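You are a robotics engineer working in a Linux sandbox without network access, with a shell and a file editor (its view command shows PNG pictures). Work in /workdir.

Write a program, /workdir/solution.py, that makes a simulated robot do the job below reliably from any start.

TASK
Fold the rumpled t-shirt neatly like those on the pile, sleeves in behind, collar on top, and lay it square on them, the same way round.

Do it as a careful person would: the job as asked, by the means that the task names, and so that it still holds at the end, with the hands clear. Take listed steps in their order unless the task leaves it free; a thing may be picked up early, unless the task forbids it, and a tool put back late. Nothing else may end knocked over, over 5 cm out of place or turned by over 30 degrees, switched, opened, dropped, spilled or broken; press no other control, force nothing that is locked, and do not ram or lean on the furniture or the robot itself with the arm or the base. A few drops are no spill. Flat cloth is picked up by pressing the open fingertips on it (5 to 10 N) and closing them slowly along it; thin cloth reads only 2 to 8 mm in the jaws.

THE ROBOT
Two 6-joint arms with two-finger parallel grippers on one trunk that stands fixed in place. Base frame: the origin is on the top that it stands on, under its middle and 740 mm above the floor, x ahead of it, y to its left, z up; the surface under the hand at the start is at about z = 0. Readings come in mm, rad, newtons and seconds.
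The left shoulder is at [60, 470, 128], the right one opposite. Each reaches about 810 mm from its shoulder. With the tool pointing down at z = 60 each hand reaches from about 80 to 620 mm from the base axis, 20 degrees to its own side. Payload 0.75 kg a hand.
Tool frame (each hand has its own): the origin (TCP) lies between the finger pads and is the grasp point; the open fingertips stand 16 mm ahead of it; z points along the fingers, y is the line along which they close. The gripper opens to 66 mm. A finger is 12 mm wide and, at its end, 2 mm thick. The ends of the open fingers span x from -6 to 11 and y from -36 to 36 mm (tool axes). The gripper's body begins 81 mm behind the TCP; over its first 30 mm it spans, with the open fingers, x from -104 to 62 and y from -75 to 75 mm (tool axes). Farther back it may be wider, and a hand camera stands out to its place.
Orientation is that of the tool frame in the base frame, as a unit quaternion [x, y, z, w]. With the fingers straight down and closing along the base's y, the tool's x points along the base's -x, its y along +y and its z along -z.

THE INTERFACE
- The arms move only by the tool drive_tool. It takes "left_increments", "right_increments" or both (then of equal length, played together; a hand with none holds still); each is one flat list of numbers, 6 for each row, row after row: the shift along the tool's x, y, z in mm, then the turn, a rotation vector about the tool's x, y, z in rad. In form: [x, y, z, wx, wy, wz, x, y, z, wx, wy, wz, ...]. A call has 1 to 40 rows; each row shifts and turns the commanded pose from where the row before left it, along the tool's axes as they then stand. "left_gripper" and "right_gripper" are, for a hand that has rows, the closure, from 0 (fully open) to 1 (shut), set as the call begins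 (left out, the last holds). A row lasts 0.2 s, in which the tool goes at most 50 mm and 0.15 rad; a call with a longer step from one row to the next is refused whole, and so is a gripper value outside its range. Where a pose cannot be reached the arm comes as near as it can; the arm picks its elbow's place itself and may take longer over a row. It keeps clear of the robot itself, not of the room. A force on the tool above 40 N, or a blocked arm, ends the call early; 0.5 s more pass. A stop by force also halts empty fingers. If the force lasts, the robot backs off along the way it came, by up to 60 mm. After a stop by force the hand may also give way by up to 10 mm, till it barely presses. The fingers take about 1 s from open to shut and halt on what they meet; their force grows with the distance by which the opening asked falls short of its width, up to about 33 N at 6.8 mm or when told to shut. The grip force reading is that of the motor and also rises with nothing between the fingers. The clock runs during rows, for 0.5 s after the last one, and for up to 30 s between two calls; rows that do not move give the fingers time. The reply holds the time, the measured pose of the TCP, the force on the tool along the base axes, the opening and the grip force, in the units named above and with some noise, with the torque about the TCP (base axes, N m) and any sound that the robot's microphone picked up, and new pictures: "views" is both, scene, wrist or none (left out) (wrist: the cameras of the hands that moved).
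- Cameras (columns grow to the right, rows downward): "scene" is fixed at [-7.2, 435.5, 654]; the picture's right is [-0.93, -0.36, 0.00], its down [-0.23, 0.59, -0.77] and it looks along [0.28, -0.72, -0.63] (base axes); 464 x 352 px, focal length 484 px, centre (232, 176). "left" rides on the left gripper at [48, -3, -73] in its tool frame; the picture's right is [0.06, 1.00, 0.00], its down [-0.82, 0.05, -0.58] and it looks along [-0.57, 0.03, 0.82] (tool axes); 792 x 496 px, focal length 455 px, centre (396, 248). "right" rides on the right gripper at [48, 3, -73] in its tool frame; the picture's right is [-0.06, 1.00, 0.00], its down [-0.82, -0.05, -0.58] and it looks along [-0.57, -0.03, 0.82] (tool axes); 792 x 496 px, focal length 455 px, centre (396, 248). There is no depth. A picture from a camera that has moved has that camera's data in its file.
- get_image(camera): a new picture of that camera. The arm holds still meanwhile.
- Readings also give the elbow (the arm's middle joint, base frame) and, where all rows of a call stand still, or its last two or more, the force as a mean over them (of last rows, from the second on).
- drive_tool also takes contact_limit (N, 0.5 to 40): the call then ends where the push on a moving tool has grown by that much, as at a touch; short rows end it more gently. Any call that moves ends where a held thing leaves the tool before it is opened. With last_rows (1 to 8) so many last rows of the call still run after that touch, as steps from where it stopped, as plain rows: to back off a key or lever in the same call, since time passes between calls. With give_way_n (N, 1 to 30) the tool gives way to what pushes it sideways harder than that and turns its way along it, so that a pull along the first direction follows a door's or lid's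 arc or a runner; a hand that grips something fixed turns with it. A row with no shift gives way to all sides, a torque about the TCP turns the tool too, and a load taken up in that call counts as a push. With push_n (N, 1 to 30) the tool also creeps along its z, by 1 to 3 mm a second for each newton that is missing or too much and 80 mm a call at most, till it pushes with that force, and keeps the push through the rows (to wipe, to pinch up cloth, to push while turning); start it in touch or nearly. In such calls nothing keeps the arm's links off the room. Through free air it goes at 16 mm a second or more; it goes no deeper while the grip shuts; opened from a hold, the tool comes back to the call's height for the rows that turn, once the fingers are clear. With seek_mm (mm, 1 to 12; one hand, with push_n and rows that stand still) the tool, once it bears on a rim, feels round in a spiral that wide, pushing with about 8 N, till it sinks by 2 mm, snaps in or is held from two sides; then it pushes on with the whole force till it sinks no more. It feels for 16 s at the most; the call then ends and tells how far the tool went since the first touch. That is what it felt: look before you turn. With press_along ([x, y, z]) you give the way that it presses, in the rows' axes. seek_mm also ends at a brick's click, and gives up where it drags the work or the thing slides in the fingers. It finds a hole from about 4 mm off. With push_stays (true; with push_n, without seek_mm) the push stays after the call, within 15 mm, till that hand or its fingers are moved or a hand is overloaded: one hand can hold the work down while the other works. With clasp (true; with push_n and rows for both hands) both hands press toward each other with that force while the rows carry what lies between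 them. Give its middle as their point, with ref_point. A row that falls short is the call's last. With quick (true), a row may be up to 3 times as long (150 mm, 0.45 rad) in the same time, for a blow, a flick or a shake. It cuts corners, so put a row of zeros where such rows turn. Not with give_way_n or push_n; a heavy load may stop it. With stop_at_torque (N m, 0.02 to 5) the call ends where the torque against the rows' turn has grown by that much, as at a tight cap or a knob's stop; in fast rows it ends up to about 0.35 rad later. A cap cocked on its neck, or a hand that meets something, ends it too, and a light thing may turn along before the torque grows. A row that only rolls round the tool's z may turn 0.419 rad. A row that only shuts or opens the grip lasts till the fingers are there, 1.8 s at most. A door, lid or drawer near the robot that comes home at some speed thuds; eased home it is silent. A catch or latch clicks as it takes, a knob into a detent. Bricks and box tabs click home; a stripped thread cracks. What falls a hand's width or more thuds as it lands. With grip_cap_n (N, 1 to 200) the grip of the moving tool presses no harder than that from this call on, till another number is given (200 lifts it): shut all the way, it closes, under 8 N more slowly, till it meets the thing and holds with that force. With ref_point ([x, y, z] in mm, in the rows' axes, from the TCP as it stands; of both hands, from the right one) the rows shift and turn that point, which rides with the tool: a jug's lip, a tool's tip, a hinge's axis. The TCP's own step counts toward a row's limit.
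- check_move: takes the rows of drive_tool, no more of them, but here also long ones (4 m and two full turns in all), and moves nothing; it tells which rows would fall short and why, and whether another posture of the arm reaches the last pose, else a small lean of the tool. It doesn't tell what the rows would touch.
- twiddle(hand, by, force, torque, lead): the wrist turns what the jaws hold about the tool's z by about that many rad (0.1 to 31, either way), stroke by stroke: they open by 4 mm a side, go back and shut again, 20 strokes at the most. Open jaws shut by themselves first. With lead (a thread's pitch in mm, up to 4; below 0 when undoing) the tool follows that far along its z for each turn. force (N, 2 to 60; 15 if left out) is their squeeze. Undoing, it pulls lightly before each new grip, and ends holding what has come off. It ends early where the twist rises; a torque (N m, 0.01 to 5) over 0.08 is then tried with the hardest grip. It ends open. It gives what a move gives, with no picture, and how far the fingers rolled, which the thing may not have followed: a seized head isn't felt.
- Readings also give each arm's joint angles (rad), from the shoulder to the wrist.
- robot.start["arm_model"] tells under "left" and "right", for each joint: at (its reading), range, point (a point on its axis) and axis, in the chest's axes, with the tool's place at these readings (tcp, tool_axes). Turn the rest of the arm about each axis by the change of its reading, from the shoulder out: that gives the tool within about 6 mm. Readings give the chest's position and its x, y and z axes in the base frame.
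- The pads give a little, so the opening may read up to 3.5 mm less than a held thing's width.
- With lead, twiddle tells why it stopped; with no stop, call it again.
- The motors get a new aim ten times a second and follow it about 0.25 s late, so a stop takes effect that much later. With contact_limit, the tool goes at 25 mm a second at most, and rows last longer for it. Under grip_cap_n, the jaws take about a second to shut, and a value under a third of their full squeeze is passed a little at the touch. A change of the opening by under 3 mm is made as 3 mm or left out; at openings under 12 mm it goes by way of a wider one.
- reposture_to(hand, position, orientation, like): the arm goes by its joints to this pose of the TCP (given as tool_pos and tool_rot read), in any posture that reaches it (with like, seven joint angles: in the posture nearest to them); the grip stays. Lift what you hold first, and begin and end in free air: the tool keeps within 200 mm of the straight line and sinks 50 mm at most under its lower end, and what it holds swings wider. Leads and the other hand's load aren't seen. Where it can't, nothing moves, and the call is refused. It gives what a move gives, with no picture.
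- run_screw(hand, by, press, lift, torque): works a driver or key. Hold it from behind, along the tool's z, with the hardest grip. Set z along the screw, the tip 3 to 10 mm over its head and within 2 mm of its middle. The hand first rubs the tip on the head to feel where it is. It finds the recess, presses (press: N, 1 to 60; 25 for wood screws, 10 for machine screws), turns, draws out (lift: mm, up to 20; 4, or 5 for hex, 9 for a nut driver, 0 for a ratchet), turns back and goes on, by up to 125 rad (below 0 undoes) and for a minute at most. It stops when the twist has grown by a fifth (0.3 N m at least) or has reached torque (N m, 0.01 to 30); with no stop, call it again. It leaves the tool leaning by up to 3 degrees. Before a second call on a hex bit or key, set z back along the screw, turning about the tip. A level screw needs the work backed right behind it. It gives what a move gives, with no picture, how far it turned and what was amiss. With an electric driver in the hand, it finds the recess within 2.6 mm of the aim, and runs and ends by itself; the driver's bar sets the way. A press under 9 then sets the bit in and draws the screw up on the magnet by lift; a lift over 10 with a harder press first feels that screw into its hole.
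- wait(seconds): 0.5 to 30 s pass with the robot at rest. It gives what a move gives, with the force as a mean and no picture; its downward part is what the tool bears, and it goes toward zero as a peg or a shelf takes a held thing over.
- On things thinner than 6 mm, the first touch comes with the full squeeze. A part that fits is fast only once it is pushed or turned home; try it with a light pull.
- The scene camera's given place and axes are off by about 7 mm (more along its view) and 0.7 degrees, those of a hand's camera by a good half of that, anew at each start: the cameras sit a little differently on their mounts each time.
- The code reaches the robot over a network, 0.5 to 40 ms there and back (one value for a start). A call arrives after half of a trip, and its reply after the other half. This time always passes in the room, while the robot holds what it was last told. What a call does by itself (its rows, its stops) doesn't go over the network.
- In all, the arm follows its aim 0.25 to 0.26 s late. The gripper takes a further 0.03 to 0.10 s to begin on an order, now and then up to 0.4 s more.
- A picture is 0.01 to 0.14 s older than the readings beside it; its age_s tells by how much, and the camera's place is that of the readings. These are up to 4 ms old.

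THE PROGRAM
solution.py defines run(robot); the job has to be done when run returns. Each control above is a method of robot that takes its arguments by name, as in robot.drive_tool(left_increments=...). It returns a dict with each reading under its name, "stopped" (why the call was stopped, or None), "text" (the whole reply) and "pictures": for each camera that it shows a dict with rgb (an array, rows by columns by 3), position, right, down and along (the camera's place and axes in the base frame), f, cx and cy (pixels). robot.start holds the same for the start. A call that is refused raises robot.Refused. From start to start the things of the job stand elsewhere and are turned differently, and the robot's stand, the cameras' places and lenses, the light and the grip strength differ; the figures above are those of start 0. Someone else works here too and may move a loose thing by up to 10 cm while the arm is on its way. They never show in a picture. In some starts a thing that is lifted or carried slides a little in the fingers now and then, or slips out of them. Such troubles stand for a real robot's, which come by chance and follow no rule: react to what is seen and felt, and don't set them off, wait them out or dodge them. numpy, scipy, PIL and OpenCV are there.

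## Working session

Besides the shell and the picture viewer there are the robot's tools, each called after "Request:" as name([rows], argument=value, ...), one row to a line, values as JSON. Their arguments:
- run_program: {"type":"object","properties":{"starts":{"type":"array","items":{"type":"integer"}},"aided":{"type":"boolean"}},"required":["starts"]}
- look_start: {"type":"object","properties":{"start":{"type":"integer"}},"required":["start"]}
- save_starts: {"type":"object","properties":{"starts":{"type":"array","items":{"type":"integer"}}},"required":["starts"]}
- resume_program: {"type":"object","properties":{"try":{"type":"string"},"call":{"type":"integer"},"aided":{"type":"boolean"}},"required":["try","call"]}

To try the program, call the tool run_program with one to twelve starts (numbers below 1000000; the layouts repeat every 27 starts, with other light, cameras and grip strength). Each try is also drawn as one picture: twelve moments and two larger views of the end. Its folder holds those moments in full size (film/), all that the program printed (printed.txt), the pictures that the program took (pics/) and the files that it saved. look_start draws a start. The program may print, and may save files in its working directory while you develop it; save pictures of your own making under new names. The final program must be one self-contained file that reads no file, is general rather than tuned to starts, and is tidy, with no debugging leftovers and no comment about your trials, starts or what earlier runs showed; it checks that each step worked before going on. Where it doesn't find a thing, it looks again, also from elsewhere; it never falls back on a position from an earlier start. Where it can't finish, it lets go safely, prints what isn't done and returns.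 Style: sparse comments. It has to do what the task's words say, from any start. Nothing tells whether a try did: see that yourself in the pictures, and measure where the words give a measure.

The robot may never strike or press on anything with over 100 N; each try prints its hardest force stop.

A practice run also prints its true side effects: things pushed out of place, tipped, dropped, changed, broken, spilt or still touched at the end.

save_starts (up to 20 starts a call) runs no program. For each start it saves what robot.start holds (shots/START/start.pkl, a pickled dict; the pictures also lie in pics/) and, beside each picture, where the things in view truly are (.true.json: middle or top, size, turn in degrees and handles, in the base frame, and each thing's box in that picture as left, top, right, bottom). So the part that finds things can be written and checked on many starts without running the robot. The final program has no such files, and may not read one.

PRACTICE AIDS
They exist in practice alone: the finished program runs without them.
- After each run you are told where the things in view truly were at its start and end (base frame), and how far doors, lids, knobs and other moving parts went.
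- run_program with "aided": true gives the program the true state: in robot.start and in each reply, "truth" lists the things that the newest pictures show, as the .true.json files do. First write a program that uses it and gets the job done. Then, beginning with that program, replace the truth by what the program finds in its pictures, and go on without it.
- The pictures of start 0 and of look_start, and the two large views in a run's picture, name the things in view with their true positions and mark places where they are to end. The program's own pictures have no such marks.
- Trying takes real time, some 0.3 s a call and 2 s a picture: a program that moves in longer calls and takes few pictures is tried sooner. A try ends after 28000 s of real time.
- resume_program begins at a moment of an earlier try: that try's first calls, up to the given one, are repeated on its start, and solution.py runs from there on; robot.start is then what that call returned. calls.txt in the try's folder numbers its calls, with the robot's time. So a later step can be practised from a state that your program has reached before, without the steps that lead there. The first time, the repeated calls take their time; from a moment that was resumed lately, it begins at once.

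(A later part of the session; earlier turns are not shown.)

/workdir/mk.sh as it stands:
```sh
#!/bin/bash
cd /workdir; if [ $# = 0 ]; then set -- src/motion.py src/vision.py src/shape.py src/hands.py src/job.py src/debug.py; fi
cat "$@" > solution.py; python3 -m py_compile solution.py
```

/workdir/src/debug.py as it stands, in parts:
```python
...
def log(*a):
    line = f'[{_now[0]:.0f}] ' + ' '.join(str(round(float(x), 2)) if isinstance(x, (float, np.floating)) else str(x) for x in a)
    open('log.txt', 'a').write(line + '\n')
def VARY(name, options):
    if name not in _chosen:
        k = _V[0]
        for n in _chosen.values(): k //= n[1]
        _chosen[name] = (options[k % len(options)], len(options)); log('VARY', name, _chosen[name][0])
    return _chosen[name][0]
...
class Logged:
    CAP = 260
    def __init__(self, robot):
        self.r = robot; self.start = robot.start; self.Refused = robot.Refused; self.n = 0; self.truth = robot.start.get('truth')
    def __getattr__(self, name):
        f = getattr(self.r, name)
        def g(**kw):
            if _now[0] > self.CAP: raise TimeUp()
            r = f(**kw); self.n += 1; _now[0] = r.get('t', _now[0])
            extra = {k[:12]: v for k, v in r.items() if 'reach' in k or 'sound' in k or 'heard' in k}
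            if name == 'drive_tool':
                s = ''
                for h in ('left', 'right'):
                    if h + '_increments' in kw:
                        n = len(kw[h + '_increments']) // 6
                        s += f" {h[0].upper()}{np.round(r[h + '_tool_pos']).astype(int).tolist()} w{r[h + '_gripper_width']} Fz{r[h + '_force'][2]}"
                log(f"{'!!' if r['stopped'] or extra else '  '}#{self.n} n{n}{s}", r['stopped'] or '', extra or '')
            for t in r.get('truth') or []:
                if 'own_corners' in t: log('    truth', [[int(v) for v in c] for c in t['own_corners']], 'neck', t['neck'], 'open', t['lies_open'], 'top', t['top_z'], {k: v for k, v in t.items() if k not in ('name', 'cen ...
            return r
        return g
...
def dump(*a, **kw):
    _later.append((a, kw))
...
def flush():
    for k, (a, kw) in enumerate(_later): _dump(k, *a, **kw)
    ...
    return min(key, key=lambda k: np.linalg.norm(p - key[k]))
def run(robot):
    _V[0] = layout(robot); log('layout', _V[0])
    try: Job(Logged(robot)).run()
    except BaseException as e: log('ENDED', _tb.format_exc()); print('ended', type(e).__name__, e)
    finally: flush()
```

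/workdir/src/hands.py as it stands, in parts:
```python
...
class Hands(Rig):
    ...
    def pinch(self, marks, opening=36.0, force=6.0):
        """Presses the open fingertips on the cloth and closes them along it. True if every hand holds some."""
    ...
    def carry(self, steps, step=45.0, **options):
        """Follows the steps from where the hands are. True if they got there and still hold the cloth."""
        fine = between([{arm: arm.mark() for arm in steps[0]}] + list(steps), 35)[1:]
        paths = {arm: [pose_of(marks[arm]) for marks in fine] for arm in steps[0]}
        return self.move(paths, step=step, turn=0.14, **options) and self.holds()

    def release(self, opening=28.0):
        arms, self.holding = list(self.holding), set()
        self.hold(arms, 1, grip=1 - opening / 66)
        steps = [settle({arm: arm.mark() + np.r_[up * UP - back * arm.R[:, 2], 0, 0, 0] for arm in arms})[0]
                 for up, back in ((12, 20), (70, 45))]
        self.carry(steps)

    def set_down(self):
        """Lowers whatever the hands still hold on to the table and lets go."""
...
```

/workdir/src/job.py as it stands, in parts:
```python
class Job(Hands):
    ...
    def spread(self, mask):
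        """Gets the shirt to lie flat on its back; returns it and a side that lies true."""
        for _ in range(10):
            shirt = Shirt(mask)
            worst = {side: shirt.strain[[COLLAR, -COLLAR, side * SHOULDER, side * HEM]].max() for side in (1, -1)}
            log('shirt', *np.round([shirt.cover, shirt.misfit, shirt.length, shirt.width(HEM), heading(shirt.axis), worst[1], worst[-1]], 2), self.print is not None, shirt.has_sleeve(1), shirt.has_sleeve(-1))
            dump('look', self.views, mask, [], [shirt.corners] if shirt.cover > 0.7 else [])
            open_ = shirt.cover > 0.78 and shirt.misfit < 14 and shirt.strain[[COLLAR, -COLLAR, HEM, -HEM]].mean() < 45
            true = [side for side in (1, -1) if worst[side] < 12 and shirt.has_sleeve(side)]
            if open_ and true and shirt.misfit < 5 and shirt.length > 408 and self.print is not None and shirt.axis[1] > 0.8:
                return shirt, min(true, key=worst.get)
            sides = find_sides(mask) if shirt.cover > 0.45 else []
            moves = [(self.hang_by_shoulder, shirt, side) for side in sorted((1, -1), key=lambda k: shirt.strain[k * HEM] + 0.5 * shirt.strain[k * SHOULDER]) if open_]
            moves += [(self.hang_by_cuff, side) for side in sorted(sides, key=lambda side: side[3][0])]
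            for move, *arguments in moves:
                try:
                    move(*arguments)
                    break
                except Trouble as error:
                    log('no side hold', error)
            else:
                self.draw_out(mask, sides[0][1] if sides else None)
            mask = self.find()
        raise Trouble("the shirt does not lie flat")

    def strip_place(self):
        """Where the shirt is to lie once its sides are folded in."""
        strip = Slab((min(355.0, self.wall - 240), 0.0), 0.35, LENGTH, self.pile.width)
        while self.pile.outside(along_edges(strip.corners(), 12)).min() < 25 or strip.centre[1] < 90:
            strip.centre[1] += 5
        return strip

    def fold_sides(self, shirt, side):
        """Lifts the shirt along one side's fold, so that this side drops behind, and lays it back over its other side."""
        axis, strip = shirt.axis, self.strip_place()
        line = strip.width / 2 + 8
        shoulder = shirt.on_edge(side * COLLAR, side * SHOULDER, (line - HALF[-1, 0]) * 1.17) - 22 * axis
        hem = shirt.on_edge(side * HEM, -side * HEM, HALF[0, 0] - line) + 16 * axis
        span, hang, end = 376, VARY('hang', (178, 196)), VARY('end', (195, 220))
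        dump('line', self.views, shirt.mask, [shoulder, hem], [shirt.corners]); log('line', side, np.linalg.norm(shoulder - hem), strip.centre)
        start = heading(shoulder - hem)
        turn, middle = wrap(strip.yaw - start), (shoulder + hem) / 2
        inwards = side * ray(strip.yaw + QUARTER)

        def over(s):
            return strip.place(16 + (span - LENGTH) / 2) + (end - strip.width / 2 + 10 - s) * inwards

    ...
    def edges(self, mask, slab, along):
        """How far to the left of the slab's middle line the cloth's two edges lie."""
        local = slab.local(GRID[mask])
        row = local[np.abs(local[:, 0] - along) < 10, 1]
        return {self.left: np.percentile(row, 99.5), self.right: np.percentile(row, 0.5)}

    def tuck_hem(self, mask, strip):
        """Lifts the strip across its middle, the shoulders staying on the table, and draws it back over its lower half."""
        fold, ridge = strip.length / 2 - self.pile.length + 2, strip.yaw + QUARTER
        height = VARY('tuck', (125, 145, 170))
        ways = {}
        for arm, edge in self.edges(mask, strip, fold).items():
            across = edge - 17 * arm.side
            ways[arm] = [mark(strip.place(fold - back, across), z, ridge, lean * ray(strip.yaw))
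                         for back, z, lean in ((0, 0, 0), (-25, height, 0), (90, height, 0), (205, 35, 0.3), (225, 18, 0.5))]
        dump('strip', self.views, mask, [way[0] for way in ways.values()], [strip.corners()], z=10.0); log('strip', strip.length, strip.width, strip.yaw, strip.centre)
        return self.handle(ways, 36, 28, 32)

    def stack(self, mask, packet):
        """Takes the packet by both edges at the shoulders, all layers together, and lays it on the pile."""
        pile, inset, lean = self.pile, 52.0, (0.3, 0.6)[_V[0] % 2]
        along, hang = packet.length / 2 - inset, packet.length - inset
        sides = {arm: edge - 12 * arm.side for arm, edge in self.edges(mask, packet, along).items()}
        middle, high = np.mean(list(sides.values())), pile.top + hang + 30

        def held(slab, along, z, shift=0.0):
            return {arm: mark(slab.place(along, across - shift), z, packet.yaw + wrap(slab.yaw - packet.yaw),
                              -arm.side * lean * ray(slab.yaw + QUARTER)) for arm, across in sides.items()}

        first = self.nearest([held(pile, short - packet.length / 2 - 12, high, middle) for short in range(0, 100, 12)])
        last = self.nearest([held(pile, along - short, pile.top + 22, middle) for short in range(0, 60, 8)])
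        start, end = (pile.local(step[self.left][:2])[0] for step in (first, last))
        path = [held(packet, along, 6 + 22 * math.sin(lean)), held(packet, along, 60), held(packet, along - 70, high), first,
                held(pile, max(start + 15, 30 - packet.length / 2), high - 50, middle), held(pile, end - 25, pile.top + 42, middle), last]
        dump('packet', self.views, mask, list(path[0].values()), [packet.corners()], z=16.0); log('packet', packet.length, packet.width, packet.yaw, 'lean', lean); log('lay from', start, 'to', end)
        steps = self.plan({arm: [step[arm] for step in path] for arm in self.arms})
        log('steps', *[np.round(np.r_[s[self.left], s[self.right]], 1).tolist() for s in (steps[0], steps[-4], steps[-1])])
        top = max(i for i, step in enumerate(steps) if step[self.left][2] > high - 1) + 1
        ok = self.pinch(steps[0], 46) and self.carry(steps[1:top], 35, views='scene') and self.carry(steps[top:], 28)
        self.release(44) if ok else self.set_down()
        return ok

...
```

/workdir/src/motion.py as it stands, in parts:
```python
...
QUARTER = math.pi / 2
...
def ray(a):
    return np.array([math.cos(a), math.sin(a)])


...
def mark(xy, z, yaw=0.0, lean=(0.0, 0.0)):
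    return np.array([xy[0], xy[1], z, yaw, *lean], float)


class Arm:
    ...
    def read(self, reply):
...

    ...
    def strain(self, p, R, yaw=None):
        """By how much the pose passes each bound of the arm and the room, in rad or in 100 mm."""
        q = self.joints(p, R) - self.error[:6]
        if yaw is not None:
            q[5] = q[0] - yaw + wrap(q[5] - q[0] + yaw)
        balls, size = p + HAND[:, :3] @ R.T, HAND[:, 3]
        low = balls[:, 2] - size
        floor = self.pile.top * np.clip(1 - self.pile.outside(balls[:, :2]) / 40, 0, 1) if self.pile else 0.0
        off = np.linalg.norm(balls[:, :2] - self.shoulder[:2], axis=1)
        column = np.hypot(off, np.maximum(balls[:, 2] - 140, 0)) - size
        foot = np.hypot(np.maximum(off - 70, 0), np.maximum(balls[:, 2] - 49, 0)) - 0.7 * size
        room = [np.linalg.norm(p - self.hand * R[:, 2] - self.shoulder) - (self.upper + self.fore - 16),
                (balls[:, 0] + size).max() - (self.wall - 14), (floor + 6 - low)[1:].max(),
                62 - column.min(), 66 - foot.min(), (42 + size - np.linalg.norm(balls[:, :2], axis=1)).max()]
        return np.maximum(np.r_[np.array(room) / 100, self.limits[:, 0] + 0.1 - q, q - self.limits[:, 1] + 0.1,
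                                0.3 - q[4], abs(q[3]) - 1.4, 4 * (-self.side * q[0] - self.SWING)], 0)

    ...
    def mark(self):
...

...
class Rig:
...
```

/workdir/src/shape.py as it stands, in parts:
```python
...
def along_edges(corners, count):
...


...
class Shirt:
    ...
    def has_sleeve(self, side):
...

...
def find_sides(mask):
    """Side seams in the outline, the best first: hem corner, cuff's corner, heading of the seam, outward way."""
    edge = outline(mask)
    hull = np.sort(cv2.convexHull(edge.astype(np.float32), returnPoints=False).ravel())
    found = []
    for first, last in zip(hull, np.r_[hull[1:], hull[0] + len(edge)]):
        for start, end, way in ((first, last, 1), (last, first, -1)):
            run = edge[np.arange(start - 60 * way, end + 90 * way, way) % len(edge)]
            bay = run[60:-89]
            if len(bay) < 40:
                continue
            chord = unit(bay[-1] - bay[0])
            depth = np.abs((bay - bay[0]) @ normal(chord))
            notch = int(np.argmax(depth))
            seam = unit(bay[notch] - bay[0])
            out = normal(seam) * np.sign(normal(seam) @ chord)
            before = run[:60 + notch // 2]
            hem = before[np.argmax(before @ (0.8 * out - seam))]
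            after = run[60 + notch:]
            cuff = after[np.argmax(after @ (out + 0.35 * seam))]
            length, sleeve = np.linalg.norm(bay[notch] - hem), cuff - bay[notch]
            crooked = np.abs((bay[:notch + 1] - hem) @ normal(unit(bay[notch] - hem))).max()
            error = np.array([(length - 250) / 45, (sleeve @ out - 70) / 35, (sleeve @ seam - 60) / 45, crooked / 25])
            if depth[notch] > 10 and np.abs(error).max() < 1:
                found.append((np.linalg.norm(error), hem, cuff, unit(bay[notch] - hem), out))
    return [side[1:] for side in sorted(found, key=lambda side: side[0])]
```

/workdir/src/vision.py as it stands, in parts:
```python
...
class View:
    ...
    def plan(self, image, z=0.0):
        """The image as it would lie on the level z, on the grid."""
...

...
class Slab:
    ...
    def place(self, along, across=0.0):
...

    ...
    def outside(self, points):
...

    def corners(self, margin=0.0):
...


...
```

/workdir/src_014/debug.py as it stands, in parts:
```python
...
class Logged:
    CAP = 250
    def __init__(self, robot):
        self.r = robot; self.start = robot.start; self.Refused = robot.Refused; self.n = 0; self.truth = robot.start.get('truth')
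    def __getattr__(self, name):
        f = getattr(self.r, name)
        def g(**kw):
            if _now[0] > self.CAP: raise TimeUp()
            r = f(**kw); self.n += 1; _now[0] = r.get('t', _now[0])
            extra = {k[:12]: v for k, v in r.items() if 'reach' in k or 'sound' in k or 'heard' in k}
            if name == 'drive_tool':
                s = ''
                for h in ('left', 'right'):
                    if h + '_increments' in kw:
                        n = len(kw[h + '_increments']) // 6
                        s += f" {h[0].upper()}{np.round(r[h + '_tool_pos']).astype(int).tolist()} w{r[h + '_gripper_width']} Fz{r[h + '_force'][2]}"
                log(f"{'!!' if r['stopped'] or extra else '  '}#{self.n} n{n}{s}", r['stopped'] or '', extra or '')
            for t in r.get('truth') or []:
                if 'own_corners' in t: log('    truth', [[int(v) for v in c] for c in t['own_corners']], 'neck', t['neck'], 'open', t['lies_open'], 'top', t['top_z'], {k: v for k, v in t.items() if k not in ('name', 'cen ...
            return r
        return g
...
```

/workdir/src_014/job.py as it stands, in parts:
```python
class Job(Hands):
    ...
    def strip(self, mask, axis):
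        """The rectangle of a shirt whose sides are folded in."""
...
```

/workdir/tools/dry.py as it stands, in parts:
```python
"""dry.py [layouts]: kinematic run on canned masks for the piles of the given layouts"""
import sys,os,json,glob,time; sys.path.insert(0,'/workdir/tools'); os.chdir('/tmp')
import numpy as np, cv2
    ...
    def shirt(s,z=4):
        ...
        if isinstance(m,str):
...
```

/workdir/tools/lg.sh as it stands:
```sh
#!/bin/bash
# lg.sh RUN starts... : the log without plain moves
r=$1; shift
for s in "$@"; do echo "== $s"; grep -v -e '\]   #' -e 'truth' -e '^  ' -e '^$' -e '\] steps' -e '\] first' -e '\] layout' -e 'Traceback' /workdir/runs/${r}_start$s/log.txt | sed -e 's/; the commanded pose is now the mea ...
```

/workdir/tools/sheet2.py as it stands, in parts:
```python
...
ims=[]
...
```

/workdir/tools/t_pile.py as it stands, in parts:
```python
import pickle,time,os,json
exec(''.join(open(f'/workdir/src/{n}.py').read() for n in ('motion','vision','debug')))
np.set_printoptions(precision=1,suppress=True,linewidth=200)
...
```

```bash
cd /workdir && python3 - <<'E'
import re
def sub(f,a,b,n=1):
    s=open(f).read(); assert s.count(a)>=1,(f,a); open(f,'w').write(s.replace(a,b) if n==0 else s.replace(a,b,n))
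sub('src/motion.py','''        room = [np.linalg.norm(p - self.hand * R[:, 2] - self.shoulder) - (self.upper + self.fore - 16),
''','''        wrist = p - self.hand * R[:, 2] - self.shoulder
        room = [np.linalg.norm(wrist) - (self.upper + self.fore - 16), 115 - np.linalg.norm(wrist[:2]),
''')
sub('src/motion.py',"4 * (-self.side * q[0] - self.SWING)]","4 * (abs(q[0]) - self.SWING)]")
sub('src/job.py','''            true = [side for side in (1, -1) if worst[side] < 12 and shirt.has_sleeve(side)]
            if open_ and true and shirt.misfit < 5 and shirt.length > 408 and''','''            true = [side for side in (1, -1) if worst[side] < 25 and shirt.has_sleeve(side)]
            if shirt.cover > 0.95 and true and shirt.misfit < 4 and shirt.length > 412 and''')
sub('src/job.py',"376, VARY('hang', (178, 196)), VARY('end', (195, 220))","376, 196, 195")
sub('src/job.py','''        while self.pile.outside(along_edges(strip.corners(), 12)).min() < 25 or strip.centre[1] < 90:''',
'''        while self.pile.outside(along_edges(strip.corners(), 12) - 40 * ray(strip.yaw)).min() < 25 or strip.centre[1] < 90:''')
s=open('src/job.py').read()
a=s.index('    def tuck_hem'); b=s.index('    def stack')
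s=s[:a]+'''    def tuck_hem(self, mask, strip):
        """Lifts the strip across its middle, both ends staying on the table, and draws it back until the hem has turned over."""
        fold, ridge = strip.length / 2 - 215, strip.yaw + QUARTER
        height = VARY('tuck', (110, 135, 160))
        trail = 0.87 * math.sqrt(200 ** 2 - height ** 2)
        hem = height - 10 - trail
        ways = {}
        for arm, edge in self.edges(mask, strip, fold).items():
            across = edge - 17 * arm.side
            ways[arm] = [mark(strip.place(fold + along, across), z, ridge)
                         for along, z in ((0, 0), (10, 0.5 * height), (height - 10, height), (hem - trail, height), (hem - 195, 0.45 * height), (hem - 215, 18))]
        dump('strip', self.views, mask, [way[0] for way in ways.values()], [strip.corners()], z=10.0); log('strip', strip.length, strip.width, strip.yaw, strip.centre)
        steps = self.plan(ways)
        top = max(i for i, step in enumerate(steps) if step[self.left][2] > height - 1) + 1
        ok = self.pinch(steps[0]) and self.carry(steps[1:top], 28, views='scene') and self.carry(steps[top:], 28)
        self.release(32) if ok else self.set_down()

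'''+s[b:]
s=s.replace("pile, inset, lean = self.pile, 52.0, (0.3, 0.6)[_V[0] % 2]","pile, inset, lean = self.pile, 58.0, VARY('lean', (0.3, 0.6))")
open('src/job.py','w').write(s)
s=open('src/debug.py').read()
s=s.replace("def run(robot):","""import pickle as _pk
_states = {}
_take = Rig.play
def _play(self, *a, **kw):
    r = _take(self, *a, **kw)
    _states[self.robot.n] = {arm.name: (arm.p, arm.R, arm.closure) for arm in self.arms}
    return r
Rig.play = _play
def save(job):
    _pk.dump(dict(states=_states, arms={arm.name: (arm.error, None if arm.fingers is None else np.packbits(arm.fingers)) for arm in job.arms}, wall=job.wall, pile=job.pile and vars(job.pile),
                  start={k: job.robot.start[k] for k in ('arm_model', 'chest position')}, V=_V[0]), open('state.pkl', 'wb'))
def run(robot):""")
s=s.replace("""    try: Job(Logged(robot)).run()
""","""    job = Job(Logged(robot))
    try: job.run()
""").replace("finally: flush()","finally: save(job); flush()")
s=s.replace("CAP = 260","CAP = 250")
open('src/debug.py','w').write(s)
E
./mk.sh && timeout 560 python3 tools/dry.py 0 1 2 3 4 5 6 7 8 9 10 11 12 20 2>&1 | cut -c1-200 | tail -40
```

```text
no side hold the left hand cannot get to [ 85. 305. 466.] and the right hand cannot get to [124.  15. 466.]
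0 [ 175. -274.] -0.12 bad 0 t 127 gap 23 cpu 4.1 [(-127, 57)]
no side hold the left hand cannot get to [ 85. 305. 466.] and the right hand cannot get to [124.  15. 466.]
1 [ 188. -196.] 0.26 bad 0 t 127 gap 23 cpu 4.4 [(-127, 57)]
no side hold the left hand cannot get to [ 85. 305. 466.] and the right hand cannot get to [124.  15. 466.]
2 [ 249. -203.] 0.4 bad 0 t 127 gap 23 cpu 4.5 [(-127, 57)]
no side hold the left hand cannot get to [ 85. 305. 466.] and the right hand cannot get to [124.  15. 466.]
3 [ 217. -230.] -0.37 bad 0 t 123 gap 25 cpu 3.7 [(-127, 57)]
no side hold the left hand cannot get to [ 85. 305. 466.] and the right hand cannot get to [124.  15. 466.]
4 [ 215. -231.] 0.37 bad 0 t 131 gap 23 cpu 3.6 [(-127, 57)]
no side hold the left hand cannot get to [ 85. 305. 466.] and the right hand cannot get to [124.  15. 466.]
5 [ 281. -337.] 0.03 bad 0 t 127 gap 23 cpu 3.9 [(-127, 57)]
no side hold the left hand cannot get to [ 85. 313. 466.] and the right hand cannot get to [124.  23. 466.]
6 [ 234. -166.] 0.51 bad 0 t 131 gap 24 cpu 4.5 [(-127, 57)]
no side hold the left hand cannot get to [ 85. 305. 466.] and the right hand cannot get to [124.  15. 466.]
7 [ 122. -178.] 0.12 bad 0 t 125 gap 23 cpu 4.9 [(-115, 57)]
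no side hold the left hand cannot get to [ 85. 305. 466.] and the right hand cannot get to [124.  15. 466.]
8 [ 308. -294.] -0.51 bad 0 t 130 gap 23 cpu 4.5 [(-127, 49)]
no side hold the left hand cannot get to [ 85. 305. 466.] and the right hand cannot get to [124.  15. 466.]
9 [ 144. -256.] -0.05 bad 0 t 124 gap 23 cpu 3.7 [(-127, 57)]
no side hold the left hand cannot get to [ 85. 305. 466.] and the right hand cannot get to [124.  15. 466.]
10 [ 270. -272.] 0.33 bad 0 t 131 gap 23 cpu 3.5 [(-127, 57)]
no side hold the left hand cannot get to [ 85. 305. 466.] and the right hand cannot get to [124.  15. 466.]
11 [ 295. -307.] 0.16 bad 0 t 127 gap 23 cpu 3.9 [(-127, 57)]
no side hold the left hand cannot get to [ 85. 305. 466.] and the right hand cannot get to [124.  15. 466.]
12 [ 210. -279.] -0.19 bad 0 t 127 gap 23 cpu 4.4 [(-127, 57)]
no side hold the left hand cannot get to [ 85. 305. 466.] and the right hand cannot get to [124.  15. 466.]
20 [ 254. -276.] 0.38 bad 0 t 127 gap 23 cpu 4.4 [(-127, 57)]
```

```bash
cd /workdir && python3 tools/sheet2.py 017 look,tip,laid,side,shoulder 5 70 640 -120 600 0.8 6; W=150 tools/lg.sh 017 5
```

```text
17
== 5
[14] shirt 0.27 56.77 430.46 294.78 0.72 19.99 69.11 False True False
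[42] span 451.62
[63] shirt 0.68 2.78 355.93 178.46 -2.3 87.63 148.67 False False True
[84] span 475.33
[107] shirt 0.58 53.49 425.16 309.29 -2.48 0.74 0.12 False False True
[127] span 375.63
[152] shirt 0.71 16.84 399.93 215.3 1.61 99.78 67.93 False False True
[172] span 440.62
[192] shirt 0.63 3.57 375.07 177.51 -2.17 58.14 194.18 False False True
[217] span 469.36
[240] shirt 0.72 36.16 424.67 309.62 -1.75 0.71 0.71 False True False
[240] lay flat (221, 142) 290.0 -0.89 1.0
<run_path>.TimeUp
```

View /workdir/view/a.png

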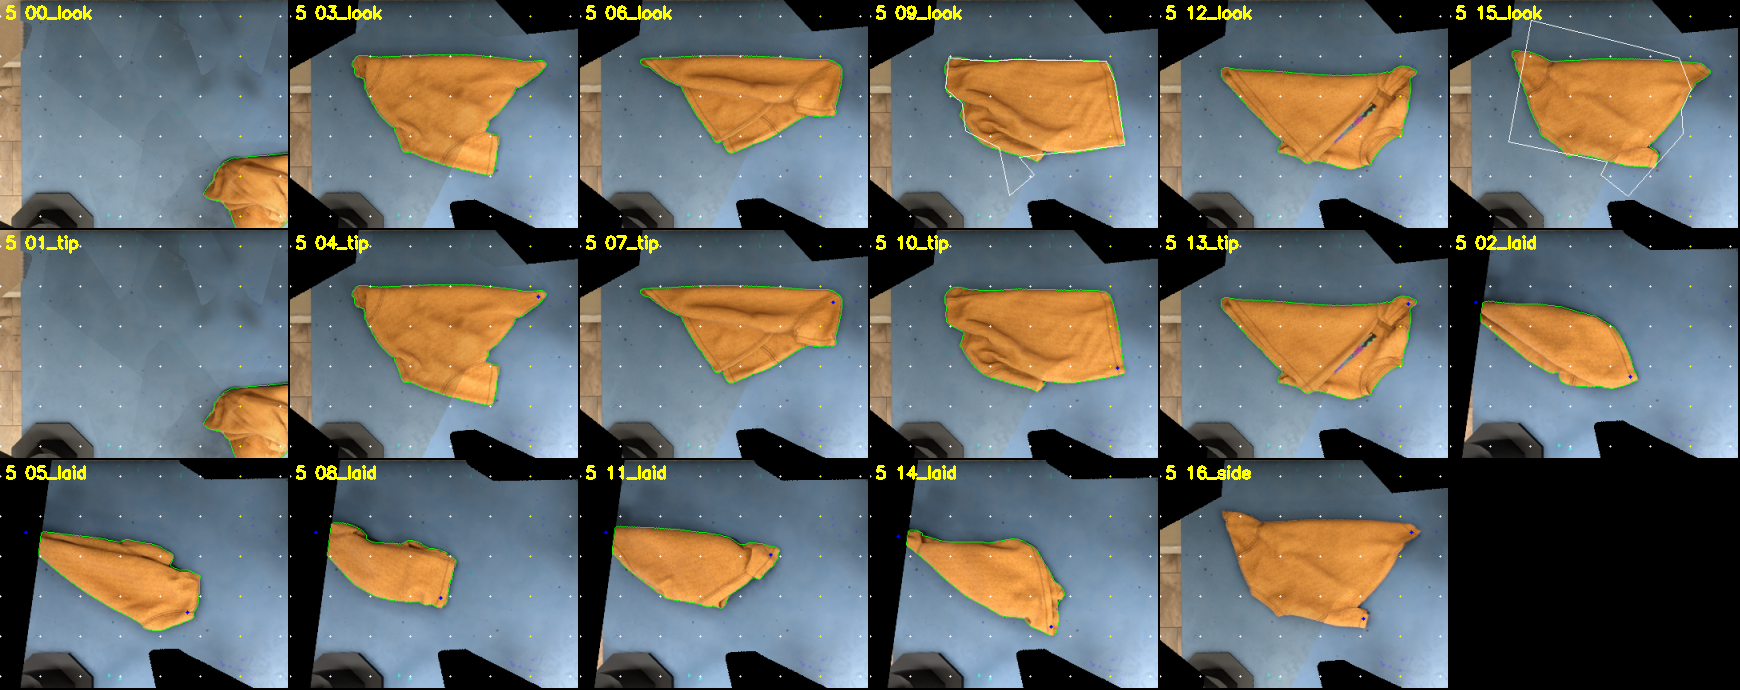

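```bash
cd /workdir && sed -i 's/115 - np.linalg.norm(wrist\[:2\])/75 - np.linalg.norm(wrist[:2])/' src/motion.py && cat > tools/t_sides.py <<'E'
import sys,glob,cv2,numpy as np; sys.path.insert(0,'/workdir/tools')
from vw import *
ns={}
src=''.join(open(f'/workdir/src/{n}.py').read() for n in ('motion','vision','shape'))
src=src.replace("            if depth[notch] > 10 and np.abs(error)","            DBG.append((depth[notch],error))\n            if depth[notch] > 10 and np.abs(error)")
exec(src,ns); ims=[]
for f in sys.argv[1:]:
    ns['DBG']=[]; m=cv2.imread(f,0)>0
    if m.sum()*4<0.45*125000: continue
    s=ns['find_sides'](m)
    best=sorted([(np.abs(e).max(),d,e) for d,e in ns['DBG'] if d>10],key=lambda t:t[0])[:2]
    print(f[5:],len(s),[(round(d),np.round(e,1).tolist()) for _,d,e in best])
E
python3 tools/t_sides.py runs/017_*/m03_look.png runs/016_*/m03_look.png runs/017_start5/m*look.png; ./mk.sh && timeout 500 python3 tools/dry.py 0 1 6 7 8 9 2>&1 | cut -c1-200 | tail
```

```text
017_start0/m03_look.png 1 [(49, [-0.3, -0.2, 0.1, 0.4]), (12, [-1.1, -1.5, -0.5, 0.6])]
017_start1/m03_look.png 1 [(55, [-0.3, -0.0, 0.0, 0.3]), (12, [-1.4, -1.2, 1.8, 1.1])]
017_start10/m03_look.png 1 [(56, [-0.2, -0.1, 0.0, 0.3]), (22, [2.9, -1.4, 0.4, 0.4])]
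017_start11/m03_look.png 1 [(53, [-0.1, -0.1, -0.1, 0.2]), (11, [1.1, -1.7, -0.3, 2.0])]
017_start2/m03_look.png 1 [(51, [-0.2, -0.3, -0.3, 0.3]), (13, [-1.7, -1.6, -0.5, 0.5])]
017_start3/m03_look.png 1 [(62, [-1.0, 0.8, 0.8, 0.2]), (62, [-2.6, 2.1, 1.9, 0.9])]
017_start4/m03_look.png 1 [(48, [-0.2, -0.3, -0.2, 0.4]), (11, [-1.0, -1.7, -0.1, 0.5])]
017_start5/m03_look.png 0 [(67, [-1.0, 0.8, 0.7, 0.4]), (15, [-1.4, -1.2, -0.0, 0.5])]
017_start6/m03_look.png 1 [(55, [-0.1, -0.1, -0.1, 0.2]), (23, [3.6, -1.6, 0.1, 0.5])]
017_start7/m03_look.png 1 [(53, [-0.4, -0.1, -0.2, 0.4]), (21, [1.7, -1.1, 0.9, 0.6])]
017_start8/m03_look.png 1 [(55, [-0.5, -0.0, -0.1, 0.4]), (25, [3.2, -1.5, 0.3, 0.4])]
017_start9/m03_look.png 1 [(59, [-0.3, 0.2, 0.0, 0.7]), (13, [2.4, -1.6, 0.0, 0.4])]
016_start0/m03_look.png 1 [(58, [-0.4, 0.1, -0.2, 0.3]), (18, [3.3, -1.6, 0.3, 0.5])]
016_start1/m03_look.png 1 [(53, [-0.8, -0.1, -0.5, 0.7]), (21, [1.2, -1.4, 0.4, 0.5])]
016_start10/m03_look.png 1 [(54, [-0.8, 0.2, 0.4, 0.9]), (11, [-1.3, -1.7, 0.1, 0.6])]
016_start11/m03_look.png 1 [(57, [-0.5, 0.1, -0.1, 0.6]), (16, [-0.7, -1.5, -0.7, 0.5])]
016_start13/m03_look.png 1 [(45, [-0.1, -0.7, -0.6, 0.5]), (17, [-1.1, -1.4, -0.6, 0.6])]
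016_start19/m03_look.png 1 [(42, [-0.6, -0.4, 0.1, 0.4]), (13, [-1.3, -1.6, -0.2, 0.6])]
016_start2/m03_look.png 0 [(55, [-1.0, 0.1, -0.1, 0.6]), (11, [-1.6, -1.6, -0.6, 0.5])]
016_start3/m03_look.png 1 [(41, [-0.1, -0.6, -0.4, 0.4]), (18, [1.2, -1.4, 0.2, 0.4])]
016_start4/m03_look.png 1 [(54, [-0.5, -0.0, -0.0, 0.3]), (15, [-1.1, -1.6, -0.1, 0.4])]
016_start6/m03_look.png 1 [(47, [-0.2, -0.4, -0.3, 0.2]), (10, [-0.5, -1.6, -0.2, 0.8])]
016_start7/m03_look.png 0 [(40, [-1.6, -0.6, -0.3, 1.1]), (23, [1.9, -1.5, 0.3, 0.5])]
016_start9/m03_look.png 0 [(54, [-1.1, 0.1, 0.1, 0.4]), (12, [1.6, -1.6, 0.6, 0.3])]
017_start5/m03_look.png 0 [(67, [-1.0, 0.8, 0.7, 0.4]), (15, [-1.4, -1.2, -0.0, 0.5])]
017_start5/m06_look.png 0 [(33, [-1.0, -0.4, 1.0, 0.6]), (24, [-0.8, -1.1, 0.0, 0.4])]
017_start5/m09_look.png 0 [(21, [-1.2, -2.3, 1.7, 0.5]), (26, [-4.0, -0.0, 0.5, 0.6])]
017_start5/m12_look.png 0 [(24, [-0.4, -1.3, -1.1, 0.5]), (12, [-0.4, -1.6, -0.8, 1.6])]
017_start5/m15_look.png 1 [(40, [-0.2, -0.7, -0.6, 0.4]), (10, [-1.5, -1.6, -0.4, 0.4])]
0 [ 175. -274.] -0.12 bad 0 t 131 gap 10 cpu 3.9 [(-127, 57)]
1 [ 188. -196.] 0.26 bad 0 t 134 gap 10 cpu 4.0 [(-127, 57)]
6 [ 234. -166.] 0.51 bad 0 t 130 gap 24 cpu 4.0 [(-127, 57)]
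7 [ 122. -178.] 0.12 bad 0 t 127 gap 10 cpu 4.3 [(-115, 57)]
8 [ 308. -294.] -0.51 bad 0 t 135 gap 10 cpu 4.5 [(-127, 49)]
9 [ 144. -256.] -0.05 bad 0 t 128 gap 10 cpu 3.3 [(-127, 57)]
```

```bash
cd /workdir && python3 - <<'E'
s=open('src/shape.py').read()
s=s.replace("(length - 250) / 45, (sleeve @ out - 70) / 35, (sleeve @ seam - 60) / 45, crooked / 25]","(length - 230) / 60, (sleeve @ out - 72) / 38, (sleeve @ seam - 62) / 48, crooked / 30]").replace("depth[notch] > 10 and","depth[notch] > 35 and")
open('src/shape.py','w').write(s)
E
./mk.sh
```

```text
(no output)
```

Request:
run_program(starts=[0,1,2,3,4,5,6,7,8,9,10,11], aided=true)

```text
start 0: the program ran to its end; ended at 176 s after 73 calls; force stops 0; side effects: class tee is still touched; picture: runs/019_start0/film.png
truly, at the start (base frame, mm): orange t-shirt middle [238.0, -40.0, 26.0], its own corners (two of the hem, then the upper outer ends) [[253.0, -52.0, 1.0], [236.0, 13.0, 1.0], [225.0, 54.0, 5.0], [280.0, -130.0, 1.0]], the middle of its top edge [269.0, 70.0, 1.0], 24% lying open; folded orange t-shirt middle [175.0, -274.0, 31.0], turned -97.0 degrees; folded orange t-shirt middle [184.0, -289.0, 10.0], turned -100.0 degrees
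truly, at the end (base frame, mm): orange t-shirt middle [111.0, -232.0, 42.0], its own corners (two of the hem, then the upper outer ends) [[43.0, -72.0, 9.0], [60.0, -148.0, 1.0], [112.0, -358.0, 37.0], [107.0, -200.0, 50.0]], the middle of its top edge [270.0, -286.0, 43.0], 41% lying open; folded orange t-shirt middle [175.0, -274.0, 31.0], turned -97.0 degrees

start 1: the program ran to its end; ended at 155 s after 65 calls; force stops 0; side effects: none; picture: runs/019_start1/film.png
truly, at the start (base frame, mm): orange t-shirt middle [255.0, 135.0, 26.0], its own corners (two of the hem, then the upper outer ends) [[274.0, 131.0, 1.0], [232.0, 183.0, 1.0], [205.0, 216.0, 5.0], [331.0, 72.0, 1.0]], the middle of its top edge [239.0, 249.0, 1.0], 24% lying open; folded orange t-shirt middle [188.0, -196.0, 31.0], turned -75.0 degrees; folded orange t-shirt middle [202.0, -195.0, 10.0], turned -78.0 degrees
truly, at the end (base frame, mm): orange t-shirt middle [137.0, -216.0, 55.0], its own corners (two of the hem, then the upper outer ends) [[210.0, -89.0, 2.0], [88.0, -115.0, 2.0], [141.0, -313.0, 22.0], [112.0, -281.0, 48.0]], the middle of its top edge [181.0, -282.0, 44.0], 25% lying open

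start 2: the program ran to its end; ended at 214 s after 86 calls; force stops 0; side effects: none; picture: runs/019_start2/film.png
truly, at the start (base frame, mm): orange t-shirt middle [234.0, 22.0, 26.0], its own corners (two of the hem, then the upper outer ends) [[249.0, 9.0, 1.0], [236.0, 75.0, 1.0], [228.0, 116.0, 5.0], [271.0, -69.0, 1.0]], the middle of its top edge [273.0, 130.0, 1.0], 24% lying open; folded orange t-shirt middle [249.0, -203.0, 31.0], turned -67.0 degrees; folded orange t-shirt middle [262.0, -207.0, 10.0], turned -69.0 degrees
truly, at the end (base frame, mm): orange t-shirt middle [207.0, -230.0, 56.0], its own corners (two of the hem, then the upper outer ends) [[244.0, -65.0, 2.0], [220.0, -141.0, 44.0], [280.0, -333.0, 1.0], [134.0, -215.0, 46.0]], the middle of its top edge [266.0, -304.0, 12.0], 25% lying open

start 3: the program ran to its end; ended at 253 s after 93 calls; force stops 0; side effects: none; picture: runs/019_start3/film.png
truly, at the start (base frame, mm): orange t-shirt middle [169.0, 112.0, 26.0], its own corners (two of the hem, then the upper outer ends) [[187.0, 109.0, 1.0], [141.0, 158.0, 1.0], [112.0, 188.0, 5.0], [250.0, 55.0, 1.0]], the middle of its top edge [143.0, 224.0, 1.0], 24% lying open; folded orange t-shirt middle [217.0, -230.0, 31.0], turned -111.0 degrees; folded orange t-shirt middle [223.0, -238.0, 10.0], turned -114.0 degrees
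truly, at the end (base frame, mm): orange t-shirt middle [271.0, 231.0, 5.0], its own corners (two of the hem, then the upper outer ends) [[150.0, 8.0, 8.0], [385.0, 0.0, 2.0], [501.0, 326.0, 16.0], [231.0, 350.0, 2.0]], the middle of its top edge [263.0, 429.0, 2.0], 80% lying open; folded orange t-shirt middle [217.0, -230.0, 31.0], turned -111.0 degrees; folded orange t-shirt middle [223.0, -238.0, 10.0], turned -114.0 degrees
ended TimeUp

start 4: the program ran to its end; ended at 213 s after 84 calls; force stops 0; side effects: none; picture: runs/019_start4/film.png
truly, at the start (base frame, mm): orange t-shirt middle [295.0, 59.0, 26.0], its own corners (two of the hem, then the upper outer ends) [[313.0, 56.0, 1.0], [270.0, 107.0, 1.0], [243.0, 139.0, 5.0], [372.0, -2.0, 1.0]], the middle of its top edge [275.0, 173.0, 1.0], 24% lying open; folded orange t-shirt middle [215.0, -231.0, 31.0], turned -69.0 degrees; folded orange t-shirt middle [228.0, -233.0, 10.0], turned -72.0 degrees
truly, at the end (base frame, mm): orange t-shirt middle [149.0, -211.0, 40.0], its own corners (two of the hem, then the upper outer ends) [[132.0, -130.0, 2.0], [200.0, -124.0, 17.0], [207.0, -357.0, 1.0], [139.0, -121.0, 23.0]], the middle of its top edge [269.0, -194.0, 45.0], 36% lying open

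start 5: the program ran to its end; ended at 204 s after 83 calls; force stops 0; side effects: class tee is still touched; picture: runs/019_start5/film.png
truly, at the start (base frame, mm): orange t-shirt middle [170.0, -52.0, 26.0], its own corners (two of the hem, then the upper outer ends) [[186.0, -62.0, 1.0], [164.0, 1.0, 1.0], [149.0, 41.0, 5.0], [221.0, -137.0, 1.0]], the middle of its top edge [192.0, 61.0, 1.0], 24% lying open; folded orange t-shirt middle [281.0, -337.0, 31.0], turned -88.0 degrees; folded orange t-shirt middle [292.0, -344.0, 10.0], turned -91.0 degrees
truly, at the end (base frame, mm): orange t-shirt middle [240.0, -329.0, 52.0], its own corners (two of the hem, then the upper outer ends) [[311.0, -261.0, 43.0], [164.0, -267.0, 2.0], [244.0, -425.0, 45.0], [232.0, -324.0, 44.0]], the middle of its top edge [372.0, -328.0, 45.0], 36% lying open

start 6: the program ran to its end; ended at 192 s after 75 calls; force stops 0; side effects: none; picture: runs/019_start6/film.png
truly, at the start (base frame, mm): orange t-shirt middle [178.0, 59.0, 26.0], its own corners (two of the hem, then the upper outer ends) [[195.0, 51.0, 1.0], [166.0, 112.0, 1.0], [148.0, 149.0, 5.0], [237.0, -20.0, 1.0]], the middle of its top edge [188.0, 174.0, 1.0], 24% lying open; folded orange t-shirt middle [234.0, -166.0, 31.0], turned -61.0 degrees; folded orange t-shirt middle [246.0, -171.0, 10.0], turned -63.0 degrees
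truly, at the end (base frame, mm): orange t-shirt middle [172.0, -156.0, 44.0], its own corners (two of the hem, then the upper outer ends) [[105.0, -22.0, 3.0], [119.0, -65.0, 2.0], [231.0, -266.0, 43.0], [123.0, -118.0, 45.0]], the middle of its top edge [300.0, -123.0, 43.0], 38% lying open

start 7: the program ran to its end; ended at 183 s after 74 calls; force stops 0; side effects: none; picture: runs/019_start7/film.png
truly, at the start (base frame, mm): orange t-shirt middle [254.0, 144.0, 26.0], its own corners (two of the hem, then the upper outer ends) [[272.0, 139.0, 1.0], [235.0, 194.0, 1.0], [212.0, 229.0, 5.0], [324.0, 74.0, 1.0]], the middle of its top edge [248.0, 259.0, 1.0], 24% lying open; folded orange t-shirt middle [122.0, -178.0, 31.0], turned -83.0 degrees; folded orange t-shirt middle [135.0, -180.0, 10.0], turned -85.0 degrees
truly, at the end (base frame, mm): orange t-shirt middle [60.0, -192.0, 58.0], its own corners (two of the hem, then the upper outer ends) [[164.0, -77.0, 6.0], [64.0, -97.0, 34.0], [67.0, -293.0, 35.0], [1.0, -158.0, 39.0]], the middle of its top edge [100.0, -298.0, 13.0], 24% lying open; folded orange t-shirt middle [121.0, -183.0, 31.0], turned -85.0 degrees

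start 8: the program ran to its end; ended at 185 s after 75 calls; force stops 0; side effects: none; picture: runs/019_start8/film.png
truly, at the start (base frame, mm): orange t-shirt middle [265.0, 38.0, 26.0], its own corners (two of the hem, then the upper outer ends) [[284.0, 34.0, 1.0], [242.0, 86.0, 1.0], [216.0, 119.0, 5.0], [340.0, -26.0, 1.0]], the middle of its top edge [250.0, 152.0, 1.0], 24% lying open; folded orange t-shirt middle [308.0, -294.0, 31.0], turned -119.0 degrees; folded orange t-shirt middle [312.0, -301.0, 10.0], turned -121.0 degrees
truly, at the end (base frame, mm): orange t-shirt middle [254.0, -247.0, 31.0], its own corners (two of the hem, then the upper outer ends) [[177.0, -112.0, 1.0], [314.0, -171.0, 27.0], [242.0, -346.0, 43.0], [345.0, -209.0, 19.0]], the middle of its top edge [374.0, -358.0, 43.0], 45% lying open; folded orange t-shirt middle [308.0, -294.0, 31.0], turned -119.0 degrees

start 9: the program ran to its end; ended at 188 s after 76 calls; force stops 0; side effects: class tee is still touched; picture: runs/019_start9/film.png
truly, at the start (base frame, mm): orange t-shirt middle [248.0, -20.0, 26.0], its own corners (two of the hem, then the upper outer ends) [[265.0, -29.0, 1.0], [239.0, 33.0, 1.0], [222.0, 72.0, 5.0], [303.0, -102.0, 1.0]], the middle of its top edge [264.0, 94.0, 1.0], 24% lying open; folded orange t-shirt middle [144.0, -256.0, 31.0], turned -93.0 degrees
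truly, at the end (base frame, mm): orange t-shirt middle [90.0, -203.0, 42.0], its own corners (two of the hem, then the upper outer ends) [[56.0, -62.0, 12.0], [26.0, -132.0, 2.0], [93.0, -348.0, 42.0], [72.0, -167.0, 55.0]], the middle of its top edge [246.0, -244.0, 43.0], 39% lying open; folded orange t-shirt middle [147.0, -254.0, 31.0], turned -93.0 degrees

start 10: the program ran to its end; ended at 252 s after 96 calls; force stops 0; side effects: none; picture: runs/019_start10/film.png
truly, at the start (base frame, mm): orange t-shirt middle [263.0, 116.0, 26.0], its own corners (two of the hem, then the upper outer ends) [[280.0, 109.0, 1.0], [248.0, 167.0, 1.0], [227.0, 204.0, 5.0], [327.0, 40.0, 1.0]], the middle of its top edge [266.0, 231.0, 1.0], 24% lying open; folded orange t-shirt middle [270.0, -272.0, 31.0], turned -71.0 degrees; folded orange t-shirt middle [283.0, -273.0, 10.0], turned -74.0 degrees
truly, at the end (base frame, mm): orange t-shirt middle [332.0, 189.0, 6.0], its own corners (two of the hem, then the upper outer ends) [[186.0, -8.0, 2.0], [483.0, 64.0, 18.0], [580.0, 224.0, 8.0], [110.0, 318.0, 1.0]], the middle of its top edge [365.0, 366.0, 2.0], 83% lying open
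ended TimeUp

start 11: the program ran to its end; ended at 196 s after 75 calls; force stops 0; side effects: none; picture: runs/019_start11/film.png
truly, at the start (base frame, mm): orange t-shirt middle [241.0, -20.0, 26.0], its own corners (two of the hem, then the upper outer ends) [[255.0, -32.0, 1.0], [244.0, 34.0, 1.0], [237.0, 75.0, 5.0], [276.0, -112.0, 1.0]], the middle of its top edge [283.0, 88.0, 1.0], 24% lying open; folded orange t-shirt middle [295.0, -307.0, 31.0], turned -81.0 degrees
truly, at the end (base frame, mm): orange t-shirt middle [228.0, -288.0, 35.0], its own corners (two of the hem, then the upper outer ends) [[145.0, -146.0, 9.0], [201.0, -206.0, 21.0], [261.0, -414.0, 1.0], [239.0, -214.0, 24.0]], the middle of its top edge [381.0, -301.0, 43.0], 44% lying open
```

```bash
cd /workdir; python3 tools/sheet2.py 019 strip,packet 0,1,2,4,5,6,7,8,9,11 20 620 -110 300 1.25 7; for s in 0 1 2 3 4 5 6 7 8 9 10 11; do echo "$s: $(grep -h -e VARY -e '\] line' -e '\] packet' -e '\] strip' -e '!!' -e missed runs/019_start$s/log.txt | sed -e 's/VARY //' | cut -c1-110 | tr '\n' '|')"; done
```

```text
20
0: [108] line 1 376.01 [355.  90.]|[137] tuck 110|[137] strip 433.64 198.03 0.28 [352.14701075 104.70925832]|[154] lean 0.3|[154] packet 215.98 210.63 0.26 lean 0.3|
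1: [81] line -1 352.75 [355.  90.]|[110] tuck 135|[110] strip 429.36 187.94 0.32 [357.83418321  81.30780559]|[132] lean 0.3|[132] packet 217.32 204.09 0.45 lean 0.3|
2: [136] line 1 372.0 [355.  90.]|[164] tuck 160|[164] strip 441.38 208.14 0.26 [346.0425773  103.81614972]|[187] lean 0.3|[187] packet 214.46 239.71 0.35 lean 0.3|
3: [85] !!#32 n39 L[447, 6, 131] w4.0 Fz2.2 R[261, 78, 116] w6.0 Fz-5.4  {'right hand o': 'row 4 (row 4: the arm |
4: [135] line 1 368.12 [355.  90.]|[163] tuck 135|[163] strip 435.7 213.68 0.29 [360.19342253 105.45978175]|[188] lean 0.6|[188] packet 233.69 234.75 0.32 lean 0.6|
5: [120] line 1 372.04 [355.  90.]|[150] tuck 160|[150] strip 428.3 205.72 0.3 [355.00172519  97.97487616]|[168] lean 0.6|[168] packet 216.44 220.3 0.26 lean 0.6|[177] missed ['right']|
6: [114] line -1 368.03 [355. 120.]|[142] tuck 110|[142] strip 431.18 204.2 0.28 [366.27996427 113.82467909]|[166] lean 0.3|[166] packet 217.04 213.89 0.21 lean 0.3|
7: [108] line 1 368.04 [355. 120.]|[137] tuck 135|[137] strip 428.51 202.5 0.3 [352.92130638 130.55735884]|[159] lean 0.3|[159] packet 213.9 221.91 0.29 lean 0.3|
8: [108] line 1 352.19 [355.  90.]|[136] tuck 160|[136] strip 427.12 214.53 0.33 [355.82180841  99.83685426]|[161] lean 0.3|[161] packet 216.41 259.1 0.41 lean 0.3|
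9: [114] line 1 378.12 [355.  90.]|[143] tuck 110|[143] strip 432.82 198.68 0.3 [355.46787111  97.62735221]|[162] lean 0.6|[162] packet 216.62 213.57 0.33 lean 0.6|
10: 
11: [117] line 1 368.86 [355.  90.]|[150] tuck 160|[150] strip 427.06 207.55 0.32 [353.27624441 101.40179341]|[169] lean 0.6|[169] packet 213.87 231.02 0.3 lean 0.6|
```

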